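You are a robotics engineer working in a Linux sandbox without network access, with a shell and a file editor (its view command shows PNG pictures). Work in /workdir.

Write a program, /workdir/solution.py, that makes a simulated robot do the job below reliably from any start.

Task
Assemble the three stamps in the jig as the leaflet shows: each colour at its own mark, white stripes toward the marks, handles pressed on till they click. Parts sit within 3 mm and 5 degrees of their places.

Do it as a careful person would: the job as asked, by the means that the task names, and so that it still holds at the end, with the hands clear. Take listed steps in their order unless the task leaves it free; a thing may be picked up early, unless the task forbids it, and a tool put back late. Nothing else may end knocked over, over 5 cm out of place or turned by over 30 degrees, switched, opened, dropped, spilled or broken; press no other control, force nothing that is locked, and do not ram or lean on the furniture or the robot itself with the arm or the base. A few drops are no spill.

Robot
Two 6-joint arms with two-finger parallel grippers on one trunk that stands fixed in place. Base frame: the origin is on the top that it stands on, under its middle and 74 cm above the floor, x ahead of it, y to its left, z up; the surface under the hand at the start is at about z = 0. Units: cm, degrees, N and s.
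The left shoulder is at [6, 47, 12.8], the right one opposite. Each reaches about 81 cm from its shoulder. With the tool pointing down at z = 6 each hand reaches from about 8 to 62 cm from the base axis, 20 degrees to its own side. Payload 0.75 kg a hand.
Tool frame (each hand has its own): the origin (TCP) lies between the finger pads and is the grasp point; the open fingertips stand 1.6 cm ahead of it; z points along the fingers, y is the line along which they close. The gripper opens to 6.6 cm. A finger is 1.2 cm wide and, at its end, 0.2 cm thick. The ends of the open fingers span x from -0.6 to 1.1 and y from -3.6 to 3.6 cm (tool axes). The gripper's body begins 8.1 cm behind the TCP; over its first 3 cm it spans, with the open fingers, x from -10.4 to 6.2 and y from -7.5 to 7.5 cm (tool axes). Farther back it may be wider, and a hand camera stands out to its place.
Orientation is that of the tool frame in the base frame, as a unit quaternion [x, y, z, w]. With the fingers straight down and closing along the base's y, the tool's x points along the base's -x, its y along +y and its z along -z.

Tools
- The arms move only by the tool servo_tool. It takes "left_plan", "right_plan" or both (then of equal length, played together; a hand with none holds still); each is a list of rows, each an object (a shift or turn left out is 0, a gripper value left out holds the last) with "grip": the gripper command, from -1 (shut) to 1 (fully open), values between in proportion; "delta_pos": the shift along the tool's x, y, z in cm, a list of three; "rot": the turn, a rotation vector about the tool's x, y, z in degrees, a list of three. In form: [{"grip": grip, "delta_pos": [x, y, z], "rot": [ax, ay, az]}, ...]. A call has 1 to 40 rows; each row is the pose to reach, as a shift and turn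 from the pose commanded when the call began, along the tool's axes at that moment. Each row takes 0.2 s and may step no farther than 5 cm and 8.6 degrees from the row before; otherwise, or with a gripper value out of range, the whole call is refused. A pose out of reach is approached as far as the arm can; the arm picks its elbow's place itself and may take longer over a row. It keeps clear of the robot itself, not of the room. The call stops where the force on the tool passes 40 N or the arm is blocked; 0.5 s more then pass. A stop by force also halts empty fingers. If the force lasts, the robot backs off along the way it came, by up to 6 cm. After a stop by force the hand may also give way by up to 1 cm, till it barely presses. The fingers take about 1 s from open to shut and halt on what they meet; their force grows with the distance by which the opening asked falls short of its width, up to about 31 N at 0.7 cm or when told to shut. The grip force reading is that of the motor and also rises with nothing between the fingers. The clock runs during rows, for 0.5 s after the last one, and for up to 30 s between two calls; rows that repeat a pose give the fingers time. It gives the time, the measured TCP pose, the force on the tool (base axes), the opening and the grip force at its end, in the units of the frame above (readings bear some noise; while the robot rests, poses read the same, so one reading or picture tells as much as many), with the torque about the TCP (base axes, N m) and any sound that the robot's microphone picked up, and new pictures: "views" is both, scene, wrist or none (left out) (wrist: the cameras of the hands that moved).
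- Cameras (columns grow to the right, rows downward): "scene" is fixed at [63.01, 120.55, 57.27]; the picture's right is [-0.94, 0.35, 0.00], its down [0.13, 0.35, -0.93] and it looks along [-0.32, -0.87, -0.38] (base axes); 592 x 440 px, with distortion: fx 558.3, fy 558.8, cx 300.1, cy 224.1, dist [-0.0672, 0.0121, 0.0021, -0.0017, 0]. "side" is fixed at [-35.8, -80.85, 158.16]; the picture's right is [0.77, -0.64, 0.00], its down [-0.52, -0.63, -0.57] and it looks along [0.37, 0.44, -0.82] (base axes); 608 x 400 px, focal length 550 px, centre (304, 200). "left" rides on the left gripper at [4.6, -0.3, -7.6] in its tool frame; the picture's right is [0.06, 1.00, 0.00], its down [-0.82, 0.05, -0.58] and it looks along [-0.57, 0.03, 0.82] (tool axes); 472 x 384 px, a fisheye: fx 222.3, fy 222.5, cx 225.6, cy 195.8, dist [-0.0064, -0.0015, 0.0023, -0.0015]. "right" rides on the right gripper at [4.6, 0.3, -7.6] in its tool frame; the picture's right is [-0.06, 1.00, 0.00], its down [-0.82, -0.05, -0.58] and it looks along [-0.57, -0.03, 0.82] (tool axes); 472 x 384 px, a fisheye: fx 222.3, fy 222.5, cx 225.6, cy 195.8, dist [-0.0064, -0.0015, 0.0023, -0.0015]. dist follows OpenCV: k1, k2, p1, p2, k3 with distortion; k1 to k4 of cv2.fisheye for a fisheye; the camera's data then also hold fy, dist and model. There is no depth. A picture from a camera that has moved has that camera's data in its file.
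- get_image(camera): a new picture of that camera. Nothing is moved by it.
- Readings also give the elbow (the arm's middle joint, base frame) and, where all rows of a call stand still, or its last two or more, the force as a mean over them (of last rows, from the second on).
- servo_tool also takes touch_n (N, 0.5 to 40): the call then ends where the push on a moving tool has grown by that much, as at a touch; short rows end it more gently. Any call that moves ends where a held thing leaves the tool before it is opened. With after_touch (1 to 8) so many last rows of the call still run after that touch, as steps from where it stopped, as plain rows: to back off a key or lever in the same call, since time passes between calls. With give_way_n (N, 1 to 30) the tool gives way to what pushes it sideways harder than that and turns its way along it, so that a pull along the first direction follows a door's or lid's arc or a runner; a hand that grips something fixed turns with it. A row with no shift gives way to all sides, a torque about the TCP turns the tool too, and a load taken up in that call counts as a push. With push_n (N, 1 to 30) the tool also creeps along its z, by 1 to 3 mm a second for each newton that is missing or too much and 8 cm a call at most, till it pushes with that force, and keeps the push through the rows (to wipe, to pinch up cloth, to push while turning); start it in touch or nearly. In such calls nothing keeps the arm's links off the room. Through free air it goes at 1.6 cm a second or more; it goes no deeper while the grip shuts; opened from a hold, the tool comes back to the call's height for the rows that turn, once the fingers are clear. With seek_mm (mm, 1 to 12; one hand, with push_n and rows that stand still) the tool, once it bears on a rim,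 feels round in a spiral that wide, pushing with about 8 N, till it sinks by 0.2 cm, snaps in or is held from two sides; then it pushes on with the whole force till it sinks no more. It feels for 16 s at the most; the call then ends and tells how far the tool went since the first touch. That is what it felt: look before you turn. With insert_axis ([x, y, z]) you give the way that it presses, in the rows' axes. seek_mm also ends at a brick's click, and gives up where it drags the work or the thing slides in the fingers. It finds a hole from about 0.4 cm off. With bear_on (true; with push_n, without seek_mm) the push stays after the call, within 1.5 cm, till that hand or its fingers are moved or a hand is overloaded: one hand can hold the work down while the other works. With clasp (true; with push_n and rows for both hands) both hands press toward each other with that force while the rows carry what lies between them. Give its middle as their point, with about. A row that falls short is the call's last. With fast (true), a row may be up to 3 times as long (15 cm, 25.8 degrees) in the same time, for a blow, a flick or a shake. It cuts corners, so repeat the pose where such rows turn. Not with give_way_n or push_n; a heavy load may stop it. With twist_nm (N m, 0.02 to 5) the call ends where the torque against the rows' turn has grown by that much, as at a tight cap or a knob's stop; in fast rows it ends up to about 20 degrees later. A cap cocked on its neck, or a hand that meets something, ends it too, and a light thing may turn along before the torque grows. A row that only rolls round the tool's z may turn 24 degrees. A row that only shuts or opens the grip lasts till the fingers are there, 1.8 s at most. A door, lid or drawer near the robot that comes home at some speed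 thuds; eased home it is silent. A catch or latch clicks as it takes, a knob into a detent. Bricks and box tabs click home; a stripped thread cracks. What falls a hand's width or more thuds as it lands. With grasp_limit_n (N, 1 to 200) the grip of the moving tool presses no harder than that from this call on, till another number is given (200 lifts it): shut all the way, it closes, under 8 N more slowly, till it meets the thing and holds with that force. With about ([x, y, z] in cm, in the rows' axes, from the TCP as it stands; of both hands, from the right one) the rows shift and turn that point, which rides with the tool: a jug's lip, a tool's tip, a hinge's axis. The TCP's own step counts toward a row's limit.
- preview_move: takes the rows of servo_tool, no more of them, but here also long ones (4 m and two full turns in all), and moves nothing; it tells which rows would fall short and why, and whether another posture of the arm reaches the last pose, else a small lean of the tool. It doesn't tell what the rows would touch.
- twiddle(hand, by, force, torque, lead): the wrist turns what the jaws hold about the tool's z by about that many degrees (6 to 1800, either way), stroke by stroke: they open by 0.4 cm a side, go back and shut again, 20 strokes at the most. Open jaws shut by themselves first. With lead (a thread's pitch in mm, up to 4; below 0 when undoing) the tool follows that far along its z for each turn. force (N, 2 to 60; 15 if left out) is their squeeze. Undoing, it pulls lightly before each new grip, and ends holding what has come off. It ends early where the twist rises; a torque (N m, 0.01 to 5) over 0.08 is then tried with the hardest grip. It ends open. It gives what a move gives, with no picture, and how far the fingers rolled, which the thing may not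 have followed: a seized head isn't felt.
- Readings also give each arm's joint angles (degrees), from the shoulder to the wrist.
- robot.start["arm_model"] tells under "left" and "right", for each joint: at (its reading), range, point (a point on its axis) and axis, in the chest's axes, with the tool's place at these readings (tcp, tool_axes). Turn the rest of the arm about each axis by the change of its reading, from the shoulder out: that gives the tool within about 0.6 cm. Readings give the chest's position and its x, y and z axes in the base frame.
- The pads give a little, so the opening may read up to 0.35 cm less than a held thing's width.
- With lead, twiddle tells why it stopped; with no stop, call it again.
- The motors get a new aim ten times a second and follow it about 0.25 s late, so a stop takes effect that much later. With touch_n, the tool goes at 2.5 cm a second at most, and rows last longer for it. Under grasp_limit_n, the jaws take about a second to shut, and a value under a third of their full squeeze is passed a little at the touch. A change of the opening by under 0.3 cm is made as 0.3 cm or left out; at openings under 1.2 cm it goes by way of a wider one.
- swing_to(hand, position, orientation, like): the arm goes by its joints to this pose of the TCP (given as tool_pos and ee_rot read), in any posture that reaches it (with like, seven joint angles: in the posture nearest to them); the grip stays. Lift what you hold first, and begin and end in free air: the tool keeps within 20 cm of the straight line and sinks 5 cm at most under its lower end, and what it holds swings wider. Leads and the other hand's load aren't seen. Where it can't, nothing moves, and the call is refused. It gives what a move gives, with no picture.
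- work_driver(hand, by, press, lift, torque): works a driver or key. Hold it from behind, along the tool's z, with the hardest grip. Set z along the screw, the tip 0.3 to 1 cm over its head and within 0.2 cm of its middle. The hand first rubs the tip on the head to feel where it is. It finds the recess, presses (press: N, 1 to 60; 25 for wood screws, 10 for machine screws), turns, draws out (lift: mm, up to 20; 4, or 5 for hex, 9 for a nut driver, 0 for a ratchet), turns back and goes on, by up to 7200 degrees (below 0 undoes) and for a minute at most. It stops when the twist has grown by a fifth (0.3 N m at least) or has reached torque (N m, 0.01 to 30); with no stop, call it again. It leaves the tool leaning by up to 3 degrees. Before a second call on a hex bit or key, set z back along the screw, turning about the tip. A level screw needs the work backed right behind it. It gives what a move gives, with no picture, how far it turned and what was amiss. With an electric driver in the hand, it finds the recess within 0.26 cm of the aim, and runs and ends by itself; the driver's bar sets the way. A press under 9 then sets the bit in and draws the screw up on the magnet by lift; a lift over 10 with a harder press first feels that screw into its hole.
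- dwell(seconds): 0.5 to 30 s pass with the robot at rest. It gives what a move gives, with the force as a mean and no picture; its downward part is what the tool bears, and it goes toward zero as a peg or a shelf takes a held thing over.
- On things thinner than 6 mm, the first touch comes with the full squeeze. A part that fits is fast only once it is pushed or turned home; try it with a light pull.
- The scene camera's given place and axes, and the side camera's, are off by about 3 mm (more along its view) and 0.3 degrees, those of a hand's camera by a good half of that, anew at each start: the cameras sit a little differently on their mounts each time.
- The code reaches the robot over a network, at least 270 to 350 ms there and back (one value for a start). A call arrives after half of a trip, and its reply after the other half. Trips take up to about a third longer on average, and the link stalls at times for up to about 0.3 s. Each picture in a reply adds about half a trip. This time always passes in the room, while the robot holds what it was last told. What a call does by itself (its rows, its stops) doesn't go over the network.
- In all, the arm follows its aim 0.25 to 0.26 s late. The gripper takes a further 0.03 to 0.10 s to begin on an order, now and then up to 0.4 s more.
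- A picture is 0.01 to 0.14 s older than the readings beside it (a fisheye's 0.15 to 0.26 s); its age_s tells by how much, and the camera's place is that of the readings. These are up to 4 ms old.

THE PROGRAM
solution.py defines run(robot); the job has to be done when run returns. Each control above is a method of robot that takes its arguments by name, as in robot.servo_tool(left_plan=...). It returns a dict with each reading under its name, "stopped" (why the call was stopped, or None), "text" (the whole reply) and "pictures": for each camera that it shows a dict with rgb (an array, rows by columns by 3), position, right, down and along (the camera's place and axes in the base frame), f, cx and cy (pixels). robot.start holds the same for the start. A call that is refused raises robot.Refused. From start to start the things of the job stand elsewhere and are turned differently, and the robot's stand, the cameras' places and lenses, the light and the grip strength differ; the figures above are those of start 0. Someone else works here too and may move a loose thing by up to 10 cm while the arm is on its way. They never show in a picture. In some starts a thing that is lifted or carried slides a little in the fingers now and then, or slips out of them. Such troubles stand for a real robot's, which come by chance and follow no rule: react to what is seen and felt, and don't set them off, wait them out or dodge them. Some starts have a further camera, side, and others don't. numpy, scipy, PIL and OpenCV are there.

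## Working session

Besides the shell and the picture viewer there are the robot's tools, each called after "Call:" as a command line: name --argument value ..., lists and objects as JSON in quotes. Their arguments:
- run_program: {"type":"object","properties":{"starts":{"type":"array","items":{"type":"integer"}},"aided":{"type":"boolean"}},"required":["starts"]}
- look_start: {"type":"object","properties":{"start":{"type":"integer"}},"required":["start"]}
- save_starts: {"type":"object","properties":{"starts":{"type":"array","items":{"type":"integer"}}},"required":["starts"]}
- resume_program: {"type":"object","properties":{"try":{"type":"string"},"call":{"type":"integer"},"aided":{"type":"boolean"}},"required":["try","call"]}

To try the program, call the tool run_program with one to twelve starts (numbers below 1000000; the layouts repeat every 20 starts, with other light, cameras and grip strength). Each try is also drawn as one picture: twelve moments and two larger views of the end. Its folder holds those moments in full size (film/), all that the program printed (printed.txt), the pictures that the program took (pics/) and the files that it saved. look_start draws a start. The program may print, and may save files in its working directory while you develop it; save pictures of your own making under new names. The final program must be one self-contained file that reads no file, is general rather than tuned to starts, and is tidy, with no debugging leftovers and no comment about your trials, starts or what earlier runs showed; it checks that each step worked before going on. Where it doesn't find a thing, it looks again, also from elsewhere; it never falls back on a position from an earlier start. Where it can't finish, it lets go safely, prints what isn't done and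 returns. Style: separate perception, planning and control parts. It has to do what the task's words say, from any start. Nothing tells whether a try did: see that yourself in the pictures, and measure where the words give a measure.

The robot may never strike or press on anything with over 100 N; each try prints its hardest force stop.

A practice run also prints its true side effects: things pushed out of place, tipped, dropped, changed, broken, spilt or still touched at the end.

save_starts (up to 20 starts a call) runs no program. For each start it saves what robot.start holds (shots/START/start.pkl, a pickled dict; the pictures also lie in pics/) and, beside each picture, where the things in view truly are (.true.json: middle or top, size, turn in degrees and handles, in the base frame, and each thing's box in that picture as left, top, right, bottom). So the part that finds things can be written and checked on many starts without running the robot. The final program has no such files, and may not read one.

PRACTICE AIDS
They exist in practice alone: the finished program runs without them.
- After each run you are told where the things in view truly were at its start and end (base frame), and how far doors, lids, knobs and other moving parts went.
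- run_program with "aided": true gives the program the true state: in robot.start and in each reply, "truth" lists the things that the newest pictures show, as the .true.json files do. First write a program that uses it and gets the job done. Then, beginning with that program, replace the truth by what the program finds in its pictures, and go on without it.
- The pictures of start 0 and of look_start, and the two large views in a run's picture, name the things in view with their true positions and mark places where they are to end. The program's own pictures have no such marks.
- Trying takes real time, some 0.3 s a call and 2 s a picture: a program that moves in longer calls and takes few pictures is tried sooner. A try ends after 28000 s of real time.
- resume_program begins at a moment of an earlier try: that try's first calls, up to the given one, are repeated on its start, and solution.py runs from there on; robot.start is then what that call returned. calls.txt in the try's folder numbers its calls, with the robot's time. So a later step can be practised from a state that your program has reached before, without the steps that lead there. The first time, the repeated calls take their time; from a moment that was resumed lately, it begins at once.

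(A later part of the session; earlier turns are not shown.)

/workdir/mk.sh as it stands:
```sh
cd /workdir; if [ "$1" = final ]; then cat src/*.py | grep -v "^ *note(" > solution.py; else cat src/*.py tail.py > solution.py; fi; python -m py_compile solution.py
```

```bash
cd /workdir; cat src/g_*.py
```

```text
# ------------------------------------------------------------------- the job


@dataclass
class Hold:
    """A part in the fingers."""
    arm: Arm
    part: Part
    in_hand: np.ndarray      # its pose in the tool's frame
    origin: np.ndarray       # the pose from which it was taken

    @property
    def pose(self):
        return self.arm.pose @ self.in_hand

    def tool_for(self, place):
        return place @ inverse(self.in_hand)


class Job:
    """Builds the three stamps layer by layer, and checks each step."""

    ROUNDS = 16              # of taking a part, for each layer
    PRESSES = 4              # on each handle

    def __init__(self, robot):
        self.robot = robot
        self.arms = [Arm(robot, "left"), Arm(robot, "right")]
        self.working = self.arms[0]
        self.hold = None
        self.jig = None                  # as the working hand saw it last
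        self.loose = []                  # the parts that lie about
        self.stacks = [[], [], []]       # the parts in each pocket, with their poses in the jig's frame
        self.clicked = set()             # the pockets whose handles are pressed home
        self.jig_in_doubt = False
        self.pocket_in_doubt = None
        self.astray = None               # a part that got away, with the pose that it had last
        self.failed_grasps = []

    # -- what is known

    def built(self):
        return [Part(part.kind, part.colour, self.jig.pose @ part.pose) for stack in self.stacks for part in stack]

    def things(self):
        return [self.jig, *self.built(), *self.loose]

    def seat(self, kind, slot):
        """Where a part is to rest, in the jig's frame: on the middle of the part that guides it."""
        if kind is COVER:
            return flat(POCKET_X, (slot - 1) * PITCH, kind.seat)
        guide = self.stacks[slot][0 if kind is DIE else 1].pose
        return flat(*guide[:2, 3], kind.seat, yaw_of(guide))

    def suits(self, part, slot):
        return not part.kind.striped or part.colour == self.jig.colours[slot]

    def candidates(self, kind, slot):
        return [part for part in self.loose if part.kind is kind and self.suits(part, slot)]

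    # -- getting about

    def safe_height(self, arm):
        """A height of the TCP at which the fingers and their load pass over everything."""
        tallest = max([5.0] + [part.pose[2, 3] + part.kind.top for stack in self.stacks for part in stack])
        return tallest + 2.2 + FINGERTIPS + (1.5 if arm.load else 0)

    def go(self, arm, goal):
        for other in self.arms:
            if other is not arm:
                self.park(other)
        self.working = arm
        arm.travel(goal, self.safe_height(arm), self.jig.pose[0, 3] + ROOM_BEHIND_JIG if self.jig else np.inf)

    def park(self, arm):
        if not arm.parked:
            self.working = arm
            arm.travel(arm.home, self.safe_height(arm), arm.home[0, 3] + 2 * HAND_RADIUS)
            self.swing_home(arm)

    def swing_home(self, arm):
        self.working = arm
        arm.swing_to(arm.home)
        arm.parked = True

    def arm_for(self, slot):
        seat = self.jig.pose @ self.seat(COVER, slot)
        return min(self.arms, key=lambda arm: (not serves(arm, self.arms, seat), arm is not self.working))

    def over_pocket(self, slot, height):
        """The pose from which the camera looks straight into a pocket, past the fingers and their load."""
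        return self.jig.pose @ pose((POCKET_X + 3, (slot - 1) * PITCH, height), DOWN)

    # -- looking

    def locate_jig(self, arm):
        """Finds the jig from high up, and learns from it how the hand leans."""
        places = [(35, 4), (35, -3), (27, 4), (43, 10), (35, 16), (20, 4), (27, 18)]
        if self.jig:
            places.insert(0, (self.jig.pose[0, 3] + 1, max(self.jig.pose[1, 3] * arm.side, 0)))
        for x, y in places:
            self.go(arm, pose((x, y * arm.side, 17), DOWN))
            arm.look()
            if not arm.load:
                arm.calibrate()
            view = arm.view()
            jig = find_jig(view)
            if jig:
                self.jig, self.jig_in_doubt = Jig(jig.colours, arm.level_by(view, jig.pose)), False
                return
        raise Trouble(f"the {arm.hand} hand does not find the jig")

    def see_jig(self, arm, view, others=()):
        """Finds the jig's exact pose in a close view."""
        best = None
        for x, y in ((0, 0), (0.6, 0), (-0.6, 0), (0, 0.7), (0, -0.7), (0, 1.4), (0, -1.4)):
            fit = fit_jig(view, self.jig, self.jig.pose @ flat(x, y, 0), sum(self.stacks, []), others)
            best = fit if best is None or fit.support > best.support else best
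            if best.support > 0.75:
                break
        note("jig", best.support, difference(self.jig.pose, best.pose)) if best.support < 0.7 else None
        if best.support < 0.5:
            self.jig_in_doubt = True
            raise Trouble("the jig does not show where it was")
        self.jig.pose = arm.level_by(view, best.pose)

    def scan(self, view):
        """Renews what is known of the loose parts under the camera; returns those that it sees."""
        found = [part for part in find_parts(view, [self.jig, *self.built()])
                 if part.support > 0.45 and not covers(self.jig, part.middle)]
        for part in found:
            part.support *= np.interp(view.slant(part.middle), (25, 45), (1, 0.6))
        kept = []
        for old in self.loose:
            rivals = [part for part in found if norm(part.middle[:2] - old.middle[:2]) < 3]
            plain = (view.slant(old.middle) < 25 and view.shows(apply(old.pose, ring(6, 8, 1))).all()
                     and not covers(self.jig, old.middle))
            if rivals and not plain and old.support > rivals[0].support + 0.05:
                found.remove(rivals[0])
                kept.append(old)
            elif not rivals and not plain:
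                kept.append(old)
        self.loose = kept + found
        return found

    def scan_jig(self, arm, view, wanted):
        """Looks for a part of the wanted sort on the jig; returns it in a list if it lies loose there."""
        self.see_jig(arm, view)
        part = find_on_jig(view, wanted.kind, wanted.colour, self.jig, self.built())
        note("on jig", part and (part.name, (inverse(self.jig.pose) @ part.pose)[:3, 3], tilt_of(part.pose), part.support))
        if part is None:
            return []
        for slot, stack in enumerate(self.stacks):
            if len(stack) == LAYERS.index(part.kind) and self.suits(part, slot):
                miss = difference(self.jig.pose @ self.seat(part.kind, slot), part.pose)
                if norm(miss[:3]) < 0.5 and (abs(miss[5]) < 20 or not part.kind.striped):
                    if self.accept(view, Part(part.kind, part.colour, part.pose), slot):
                        return []
        self.loose = [old for old in self.loose if norm(old.middle - part.middle) > 2.5] + [part]
        return [part]

    def look_down_on(self, place, height):
        """Brings the nearer hand over a place, or as near as it gets; returns the arm and its view."""
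        arm = min(self.arms, key=lambda arm: norm(place - arm.chain.shoulder[:2]) - 8 * (arm is self.working))
        away = place - arm.chain.shoulder[:2]
        place = arm.chain.shoulder[:2] + unit(away) * np.clip(norm(away), 18, LONGEST_REACH - 2)
        self.go(arm, pose((min(place[0], self.jig.pose[0, 3] + ROOM_BEHIND_JIG - 7), place[1], height), DOWN))
        return arm, arm.look()

    def survey(self, enough, shift=0.0):
        """Looks over both sides of the jig, till enough() says that what is wanted has been seen."""
        for arm in self.arms:
            for x in (49, 38, 27, 16):
                if enough():
                    return
                self.go(arm, pose((x - abs(shift) / 3, self.jig.pose[1, 3] + arm.side * (30 + shift), 21), DOWN))
                self.scan(arm.look())

    def search(self, kind, slots):
        for shift in (0, -13, 11, -24):
            self.survey(lambda: any(self.candidates(kind, slot) for slot in slots), shift)

    def search_round(self, part):
        """Looks for a part that got away, round the place where it was last."""
        def count():
            return sum(other.kind is part.kind and other.colour == part.colour for other in self.loose + self.built())

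        known = count()
        for shift in ((0, 0), (-9, 0), (0, 10), (0, -10), (9, 0)):
            place = part.middle[:2] + shift
            arm, view = self.look_down_on(place, 17)
            self.scan(view)
            if count() <= known and clearance([(*place, 0)], [self.jig]) < 6:
                self.scan_jig(arm, view, part)
            if count() > known:
                return

    def see_load(self, view):
        """Finds how the held part sits in the fingers now; whether it shows there."""
        hold = self.hold
        hold.part.pose = view.tool @ hold.in_hand
        track_held(view, hold.part, [self.jig, *self.built()])
        note("held", difference(pose(rotation=DOWN), inverse(view.tool) @ hold.part.pose), hold.part.support)
        if hold.part.support > 0.27:
            hold.in_hand = inverse(view.tool) @ hold.part.pose
        return hold.part.support > 0.27

    def see_jig_and_load(self):
        view = self.hold.arm.look()
        self.hold.part.pose = self.hold.pose
        self.see_jig(self.hold.arm, view, [self.hold.part])
        if not self.see_load(view):
            raise Trouble(f"the {self.hold.part.name} does not sit in the fingers as it should")
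        return view

    # -- taking a part

    def grasps(self, part, slot):
        seat = self.jig.pose @ self.seat(part.kind, slot)
        return plan_grasps(part, seat, self.arms, self.jig, self.things(), self.failed_grasps)

    def choose(self, kind, slots):
        """The pocket and the grasp to do next: a part that lies on the jig, else the easiest."""
        options = [(grasp.cost + 6 * max(0, 0.65 - part.support) - 20 * covers(self.jig, part.middle), slot, grasp)
                   for slot in slots for part in self.candidates(kind, slot)
                   for grasp in itertools.islice(self.grasps(part, slot), 1)]
        return min(options, key=lambda option: option[0])[1:] if options else (None, None)

    def inspect(self, grasp, slot):
        """Looks at a part from close by, and returns the grasp that suits it as it lies now."""
        for _ in range(3):
            arm, old = grasp.arm, grasp.part
            self.go(arm, grasp.lookout)
            view = arm.look()
            self.loose.remove(old)
            seen = self.scan_jig(arm, view, old) if covers(self.jig, old.middle) else self.scan(view)
            seen = [part for part in seen if part in self.candidates(old.kind, slot)]
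            if not seen:
                self.astray = old
                raise Trouble(f"the {old.name} is not where it was")
            part = min(seen, key=lambda part: norm(part.middle - old.middle))
            options = list(itertools.islice(self.grasps(part, slot), 30))
            if not options:
                raise Trouble(f"the {part.name} is out of reach")
            here = [option for option in options if option.arm is arm and abs(difference(view.tool, option.lookout)[5]) < 25]
            options.sort(key=lambda option: option.cost - (option in here))
            grasp = next(filter(self.clear_of_foot, options), options[0])
            if grasp in here and view.slant(part.middle) < 25:
                break
        return grasp

    def clear_of_foot(self, grasp):
        if grasp.room_at_foot > 2.5:
            return True
        arm = grasp.arm
        if abs(arm.read("finger_gap") - grasp.gap) > 0.3:
            arm.set_gap(grasp.gap)
        nearer = pose((*0.35 * unit(arm.chain.shoulder[:2] - grasp.pose[:2, 3]), 0))
        return arm.may_pass([grasp.lookout, nearer @ grasp.approach, nearer @ grasp.pose])

    def pick(self, grasp):
        """Takes a part, steering by the camera."""
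        arm, part = grasp.arm, grasp.part
        others = [thing for thing in self.things()
                  if thing is not part and norm(thing.pose[:2, 3] - part.pose[:2, 3]) < 9]
        arm.set_gap(grasp.gap)
        self.failed_grasps.append((arm, grasp.pose))
        hover = part.kind.height - part.kind.tips + 0.8
        for back in (grasp.APPROACH, hover, hover, hover):
            part.pose = levelled(part)
            arm.settle(grasp.pose @ pose((0, 0, -back)), 0.12, 1 if back > hover else 2)
            track(arm.look(), part, others)
            if part.support < 0.35:
                self.loose.remove(part)
                self.astray = part
                raise Trouble(f"the {part.name} is no longer under the hand")
            part.pose = levelled(part)
            miss = difference(arm.pose, grasp.pose)
            if back == hover and abs(miss[0]) < 0.25 and abs(miss[1]) < 0.18 and abs(miss[5]) < 2.5:
                break
        else:
            raise Trouble(f"the hand does not come to rest over the {part.name}")
        arm.shift(grasp.pose[:3, 2] * miss[2], 0.6)
        note("at grasp", difference(arm.pose, grasp.pose), part.support)
        if difference(arm.pose, grasp.pose)[2] > 0.45:
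            raise Trouble(f"the fingers met something beside the {part.name}")
        in_hand = inverse(grasp.on_part)
        in_hand[[0, 2], 3] = (inverse(arm.pose) @ part.pose)[[0, 2], 3]
        self.loose.remove(part)
        self.hold = Hold(arm, part, in_hand, part.pose)
        arm.grip(grasp.width)
        arm.shift(-3 * grasp.pose[:3, 2])
        self.failed_grasps.pop()

    # -- putting it down

    def stopover(self):
        hold = self.hold
        place = plan_stopover(hold.arm, self.arms, hold.part.kind, hold.in_hand, self.things())
        return hold.origin if place is None else raised(place, self.jig.pose[2, 3])

    def put_aside(self):
        """Sets the held part down where either hand can take it well, or else back where it was."""
        hold, arm = self.hold, self.hold.arm
        for _ in range(2):
            place, before = self.stopover(), hold.in_hand
            self.go(arm, hold.tool_for(raised(place, 4)))
            seen = self.see_load(arm.look())
            if norm(difference(before, hold.in_hand)[3:]) < 5:
                break
        if seen:
            arm.settle(hold.tool_for(raised(place, 1.5)), 0.3, 2)
            arm.touch_down(0.8, 2.8)
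        else:
            self.astray = hold.part
            arm.touch_down(1.0, 5.3)
        note("set down", hold.pose[:3, 3], arm.read("ft_force"))
        hold.part.pose = hold.pose
        if self.astray is not hold.part:
            self.loose.append(hold.part)
        self.let_go(arm)

    def let_go(self, arm):
        self.hold = None
        arm.set_gap(min(OPENING, arm.read("finger_gap") + 1.6))
        arm.shift((0, 0, 4.5), 1.2)

    def insert(self, slot):
        """Brings the held part to its seat."""
        hold, arm, kind = self.hold, self.hold.arm, self.hold.part.kind
        if hold.in_hand[0, 0] > 0:
            hold.in_hand = hold.in_hand @ flat(0, 0, 0, 180)
        self.pocket_in_doubt = slot
        arm.sounds.clear()
        for bias in (0, 0, -0.07, 0.07, 0):
            self.go(arm, self.over_pocket(slot, self.safe_height(arm)))
            if not refit_stack(self.see_jig_and_load(), self.jig, self.stacks[slot], [hold.part]):
                raise Trouble(f"the {self.stacks[slot][-1].name} does not show in its pocket")
            entry = self.seat(kind, slot) @ flat(bias, 0, kind.entry - kind.seat)
            arm.stroke(hold.tool_for(self.jig.pose @ raised(entry, 1.5)))
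            self.see_jig_and_load()
            self.line_up(entry)
            if self.enter(slot):
                self.pocket_in_doubt = None
                return
            arm.shift((0, 0, 3), 1.0)
        raise Trouble(f"the {hold.part.name} does not go in")

    def line_up(self, entry):
        """Brings the held part to rest just over its entry."""
        def misfit():
            x, y, z, roll, pitch, yaw = difference(self.jig.pose @ entry, self.hold.pose)
            note("  misfit", [x, y, z, roll, pitch, yaw])
            return max(abs(x) + 0.05 * abs(yaw), abs(y) + 0.03 * abs(yaw), 0.03 * np.hypot(roll, pitch))

        for count, tolerance in enumerate(np.linspace(0.045, 0.09, 12)):
            self.hold.arm.stroke(self.hold.tool_for(self.jig.pose @ raised(entry, 0.5)))
            if misfit() < tolerance or count % 4 == 3:
                self.see_jig_and_load()
                if misfit() < tolerance + 0.015:
                    return

    def enter(self, slot):
        """Lowers the lined-up part; whether it went down to its seat."""
        arm, kind = self.hold.arm, self.hold.part.kind

        def miss():
            return difference(self.jig.pose @ self.seat(kind, slot), self.hold.pose)

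        depth = kind.entry - kind.seat
        arm.shift((0, 0, depth - 0.75 - miss()[2]), 0.2)
        self.see_jig_and_load()
        note("sunk", miss()[2] - depth, miss(), arm.read("ft_force"))
        if miss()[2] > depth + 0.6:
            raise Trouble(f"something is in the way of the {self.hold.part.name}")
        if miss()[2] > depth - 0.15:
            return False
        arm.shift((0, 0, -max(0, miss()[2]) - 0.15), 0.3)
        self.see_jig_and_load()
        note("in", miss(), arm.read("ft_force"))
        return miss()[2] < max(0.25, depth - 0.6) and norm(miss()[3:5]) < 5

    def accept(self, view, part, slot):
        """Counts a part as built in if the view shows it seated in a pocket; whether it does."""
        seat = self.seat(part.kind, slot)
        part.pose = self.jig.pose @ seat
        miss = offset_from_seat(view, part, [self.jig, *self.built()])
        if miss is not None:
            self.stacks[slot].append(Part(part.kind, part.colour, seat @ flat(*miss[:2], 0, miss[5])))
        return miss is not None

    def check_top(self, arm, slot):
        """Makes sure that the uppermost part in a pocket is seated."""
        top = self.stacks[slot][-1]
        self.pocket_in_doubt = slot
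        arm.travel(self.over_pocket(slot, top.kind.seat + top.kind.top + 5.5), 0)
        view = arm.look()
        self.see_jig(arm, view)
        self.pocket_in_doubt = None
        if not self.accept(view, self.stacks[slot].pop(), slot):
            self.astray = top
            raise Trouble(f"the {top.name} is not seated")

    def press(self, slot, along):
        """Presses a handle with the shut fingers till it clicks."""
        top = self.stacks[slot][-1].pose @ pose((0, along, HANDLE.height))
        arm = self.arm_for(slot)
        self.pocket_in_doubt = slot
        self.go(arm, self.over_pocket(slot, top[2, 3] + 5.5))
        self.see_jig(arm, arm.look())
        arm.set_gap(0.0)
        arm.settle(self.jig.pose @ top @ pose((FINGER_X, 0, FINGERTIPS + 0.8), DOWN), 0.15)
        arm.sounds.clear()
        try:
            arm.touch_down(0.6, 1.8)
            for _ in range(16):
                if arm.heard_click() or arm.read("ft_force")[2] > 35:
                    break
                arm.bear_down(5)
            note("press", _, arm.pose[:3, 3], arm.read("ft_force"), arm.sounds)
            if arm.heard_click() and arm.read("ft_force")[2] < 30:
                arm.bear_down(5)
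        finally:
            if arm.heard_click():
                self.clicked.add(slot)
        arm.shift((0, 0, 5))
        arm.set_gap(OPENING)
        if slot not in self.clicked:
            raise Trouble(f"the {self.stacks[slot][-1].name} does not click")
        self.pocket_in_doubt = None

    # -- the order of the work

    def add_part(self, kind, slots):
        """Brings one part into the jig, or to a place from where it can go there."""
        self.search(kind, slots)
        slot, grasp = self.choose(kind, slots)
        if grasp is None:
            raise Trouble(f"no {kind.name} was found within reach")
        grasp = self.inspect(grasp, slot)
        arm, part = grasp.arm, grasp.part
        note("take", part.name, slot, arm.hand, grasp.quarter, grasp.direct, grasp.cost, "o/p/s", grasp.offset, grasp.pitch, grasp.slack, part.pose[:3, 3], tilt_of(part.pose))
        self.pick(grasp)
        if not grasp.direct:
            self.put_aside()
            return
        self.insert(slot)
        self.stacks[slot].append(Part(kind, part.colour, self.seat(kind, slot)))
        self.let_go(arm)
        if kind is HANDLE and arm.heard_click():
            self.clicked.add(slot)
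        else:
            self.check_top(arm, slot)

    def recover(self):
        """Gets the hand clear and empty after a trouble, and looks at all that is in doubt."""
        arm = self.working
        if not arm.load and arm.read("finger_gap") > 1:
            arm.set_gap(min(OPENING, arm.read("finger_gap") + 1.6))
        with contextlib.suppress(Trouble):
            arm.shift((0, 0, max(0, self.safe_height(arm) - arm.command[2, 3])))
        arm.regain_command()
        if self.hold and not arm.load:
            self.hold.part.pose = self.hold.pose
            self.astray, self.hold = self.hold.part, None
        if self.jig_in_doubt:
            self.locate_jig(arm)
        if self.hold:
            self.put_aside()
        arm.set_gap(OPENING)
        if self.astray:
            self.search_round(self.astray)
            self.astray = None
        slot, self.pocket_in_doubt = self.pocket_in_doubt, None
        if slot is None or slot in self.clicked or any(covers(self.jig, part.middle) for part in self.loose):
            return
        if self.stacks[slot]:
            arm = self.arm_for(slot)
            self.go(arm, self.over_pocket(slot, self.safe_height(arm) + 2))
            self.check_top(arm, slot)

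    def attempt(self, action, *arguments):
        """Does a step; whether it went well. After a trouble it gets ready for the next try."""
        for count in range(5):
            try:
                action(*arguments)
                return count == 0
            except (Trouble, self.robot.Refused) as trouble:
                note("TROUBLE", trouble, self.working.reading[:3, 3])
                print(f"Trouble: {trouble}.")
                action, arguments = self.recover, ()
        return False

    def insist(self, action, *arguments):
        return self.attempt(action, *arguments) or self.attempt(action, *arguments)

    def assemble(self):
        rounds, presses = [0] * len(LAYERS), [0] * len(self.stacks)
        while True:
            layers = [len(stack) for stack in self.stacks]
            unpressed = [slot for slot, layer in enumerate(layers)
                         if layer == len(LAYERS) and slot not in self.clicked and presses[slot] < self.PRESSES]
            layer = min((layer for layer in layers if layer < len(LAYERS) and rounds[layer] < self.ROUNDS), default=None)
            if self.hold and not self.attempt(self.recover):
                return
            if unpressed:
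                self.attempt(self.press, unpressed[0], (0, POST_Y, -POST_Y, 0)[presses[unpressed[0]]])
                presses[unpressed[0]] += 1
            elif layer is not None:
                self.attempt(self.add_part, LAYERS[layer], [slot for slot in range(3) if layers[slot] == layer])
                rounds[layer] += 1
            else:
                return

    def report(self):
        if self.jig is None:
            print("Not done: the jig was not found, so no stamp is assembled.")
            return
        for slot, stack in enumerate(self.stacks):
            lacking = ", ".join(kind.name for kind in LAYERS[len(stack):])
            state = f"not done, it lacks: {lacking}" if lacking else "not done, its handle has not clicked"
            print(f"The {COLOURS[self.jig.colours[slot]]} stamp is {'done' if slot in self.clicked else state}.")

    def work(self):
        for step_for in (self.swing_home, self.locate_jig):
            for arm in self.arms:
                self.insist(step_for, arm)
        if self.jig:
            self.attempt(self.survey, lambda: False)
            note("loose", [(p.name, p.middle, p.support) for p in self.loose], len(self.loose))
            self.assemble()
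        for arm in self.arms:
            self.insist(self.park, arm)
        self.report()


def run(robot):
    Job(robot).work()
```

```bash
cd /workdir; cat tail.py st.py show.py ed.py
```

```text
# ---- development only
import pickle as _pk, traceback as _tb, time as _tm
_LOG=[];_NOTES=[];_S={'calls':0,'t':0}
def _f(a):
    if isinstance(a,(np.ndarray,list,tuple)): return '['+' '.join(_f(x) for x in a)+']'
    if isinstance(a,(float,np.floating)): return '%.2f'%a
    return str(a)
def note(*a):
    _NOTES.append('c%d p%d '%(_S['calls'],len(_LOG)-1)+' '.join(_f(x) for x in a))
class _Rob:
    def __init__(s,r): s._r=r
    def __getattr__(s,n):
        v=getattr(s._r,n)
        if n in('servo_tool','get_image','swing_to','preview_move','dwell'):
            def f(**k):
                _S['calls']+=1;r=v(**k);_S['t']=r.get('t',_S['t'])
                x=[l for l in r['text'].split('\n') if l and not l.startswith(('left_','right_','chest','t:','left joints','right joints'))]
                x=[l for l in x if 'png' not in l and 'picture' not in l and 'truth' not in l]
                if x: note('TEXT',' | '.join(x)[:300])
                return r
            return f
        return v
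_look=Arm.look
def _look2(s):
    v=_look(s)
    tr=[t for t in s.reply.get('truth') or [] if norm(np.array(t['centre'][:2])-s.reading[:2,3])<2.5 and 'jig' not in t['name'] and 'board' not in t['name']]
    _LOG.append(dict(image=v.image.astype(np.uint8),view=v,hand=s.hand,truth=s.reply.get('truth'),call=_S['calls'],reading=s.reading))
    if tr: note('      TRUTH',[(t['name'][:9],t['centre'],t['yaw'],t['tilt']) for t in tr])
    return v
Arm.look=_look2
def _wrap(name):
    g=globals()[name]
    def f(view,part,*a):
        T=part.pose.copy();r=g(view,part,*a)
        _LOG[-1].setdefault('parts',[]).append((name,LAYERS.index(part.kind),part.colour,inverse(view.pose)@T,inverse(view.pose)@part.pose,part.support));return r
    globals()[name]=f
_wrap('track');_wrap('track_held')
_sj=Job.see_jig
def _sj2(s,arm,view,*a):
    _LOG[-1]['stacks']=[(LAYERS.index(p.kind),p.colour,p.pose.copy()) for st in s.stacks for p in st]
    try: return _sj(s,arm,view,*a)
    finally: _LOG[-1]['jig']=(s.jig.colours,inverse(view.pose)@s.jig.pose);_LOG[-1]['view']=view
Job.see_jig=_sj2
_st=Arm.stroke
def _st2(s,goal):
    _st(s,goal)
    if _VERBOSE: note('  stroke',difference(goal,s.pose),s.lead)
Arm.stroke=_st2
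_VERBOSE=False
_run=run
def run(robot):
    t=_tm.process_time()
    try: _run(_Rob(robot))
    except Exception: _NOTES.append(_tb.format_exc());print(_tb.format_exc()[-600:])
    for e in _LOG:
        d=dict(e.pop('view').__dict__);d.pop('image');d['fingers']=d['fingers'][1];e['viewdict']=d
    _pk.dump(_LOG,open('log.pkl','wb'));open('notes.txt','w').write('\n'.join(_NOTES)+'\n')
    print('calls',_S['calls'],'pics',len(_LOG),'cpu %.0f'%(_tm.process_time()-t))
import glob,re,sys,numpy as np
np.set_printoptions(precision=2,suppress=True,linewidth=200)
D={}
def vec(l,i=0): return np.array(re.findall(r'\[([-\d. ]+)\]',l)[i].split(),float)
for f in sorted(sum([glob.glob(f'/workdir/runs/{a}*/notes.txt') for a in sys.argv[1:]],[])):
    kind=None;last=None;n=dict(take=0,sunk=0,stroke=0,staged=0);ev=[]
    for l in open(f):
        w=l.split()
        if len(w)<3: continue
        if w[2]=='take':
            kind=[k for k in('cover','die','housing','handle') if k in l][0];last=None;n['take']+=1;first=True
            n['staged']+='False' in l;side=re.search(r'(left|right) [13] ',l)
        if w[2]=='misfit': n['stroke']+=1
        if w[2]=='sunk': n['sunk']+=1;D.setdefault((kind,'sunk'),[]).append(np.r_[float(w[3]),vec(l)[:2]])
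        if w[2] in('in','seat'): D.setdefault((kind,w[2]),[]).append(np.r_[vec(l),float(w[-1]) if w[2]=='seat' else vec(l,-1)[2]])
        if w[2:4]==['at','grasp']: D.setdefault((kind,'grasp'),[]).append(np.r_[vec(l),float(w[-1])])
        if w[2]=='held':
            v=vec(l)
            if last is None and not side: D.setdefault((kind,'held'),[]).append(np.r_[v[:5],float(w[-1])])
            if last is not None and (np.abs(v-last)[:3].max()>.15 or abs(v[4]-last[4])>3 and not side): ev.append(f'{w[0]} slid {kind} {(v-last)[:5]}')
            last=v
        if w[2] in('TROUBLE','Traceback') or 'thud' in l: ev.append(l.strip()[:110])
    print(f.split('/')[-2],n,*['\n    '+e for e in ev[:8]])
if len(sys.argv)>1 and not __import__('os').environ.get('Q'):
  for k in sorted(D,key=lambda k:k[::-1]):
    a=np.array(D[k]);print(k,len(a),'med',np.median(a,0),'sd',a.std(0),*(['min %.2f'%a[:,-1].min()] if k[1] in('seat','held','grasp') else []))
exec(open('/workdir/dev.py').read())
def load(run):
    return pickle.load(open(glob.glob(f'/workdir/runs/{run}*/log.pkl')[0],'rb'))
def getview(e):
    v=View.__new__(View);v.__dict__.update(e['viewdict']);v.image=e['image'].astype(np.float32);v.fingers=(finger_shape(v.gap),v.fingers);return v
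def things_of(e,v):
    th=[]
    for n,k,c,T0,T,sup in e.get('parts',[]): th.append(Part(LAYERS[k],c,v.pose@T,sup))
    if 'jig' in e:
        j=Jig(e['jig'][0],v.pose@e['jig'][1]);th+=[j]+[Part(LAYERS[k],c,j.pose@T) for k,c,T in e['stacks']]
    return th
if __name__=='__main__':
    L=load(sys.argv[1]);sc=int(sys.argv[2]);cols=int(sys.argv[3]);ims=[];raw=os.environ.get('RAW')
    x0,y0,x1,y1=map(int,os.environ.get('BOX','60,130,420,384').split(','))
    for i in map(int,sys.argv[4:]):
        e=L[i];v=getview(e);im=draw(v,[] if raw else things_of(e,v),sc)[y0*sc:y1*sc,x0*sc:x1*sc].copy();cv2.putText(im,str(i),(3,14),0,.5,(0,255,0),1);ims.append(im)
    sheet(ims,cols)
def sub(f,a,b,n=1):
    f='/workdir/'+f if '/' in f or f=='tail.py' else __import__('glob').glob('/workdir/src/'+f+'*')[0]
    s=open(f).read();assert s.count(a)>=1,(f,a);open(f,'w').write(s.replace(a,b) if n==0 else s.replace(a,b,n))
def between(f,a,b,new):
    f='/workdir/'+f if '/' in f or f=='tail.py' else __import__('glob').glob('/workdir/src/'+f+'*')[0]
    s=open(f).read();i=s.index(a);j=s.index(b,i+1) if b else len(s);open(f,'w').write(s[:i]+new+s[j:])
```

```bash
cd /workdir; sh mk.sh
```

```text
(no output)
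```

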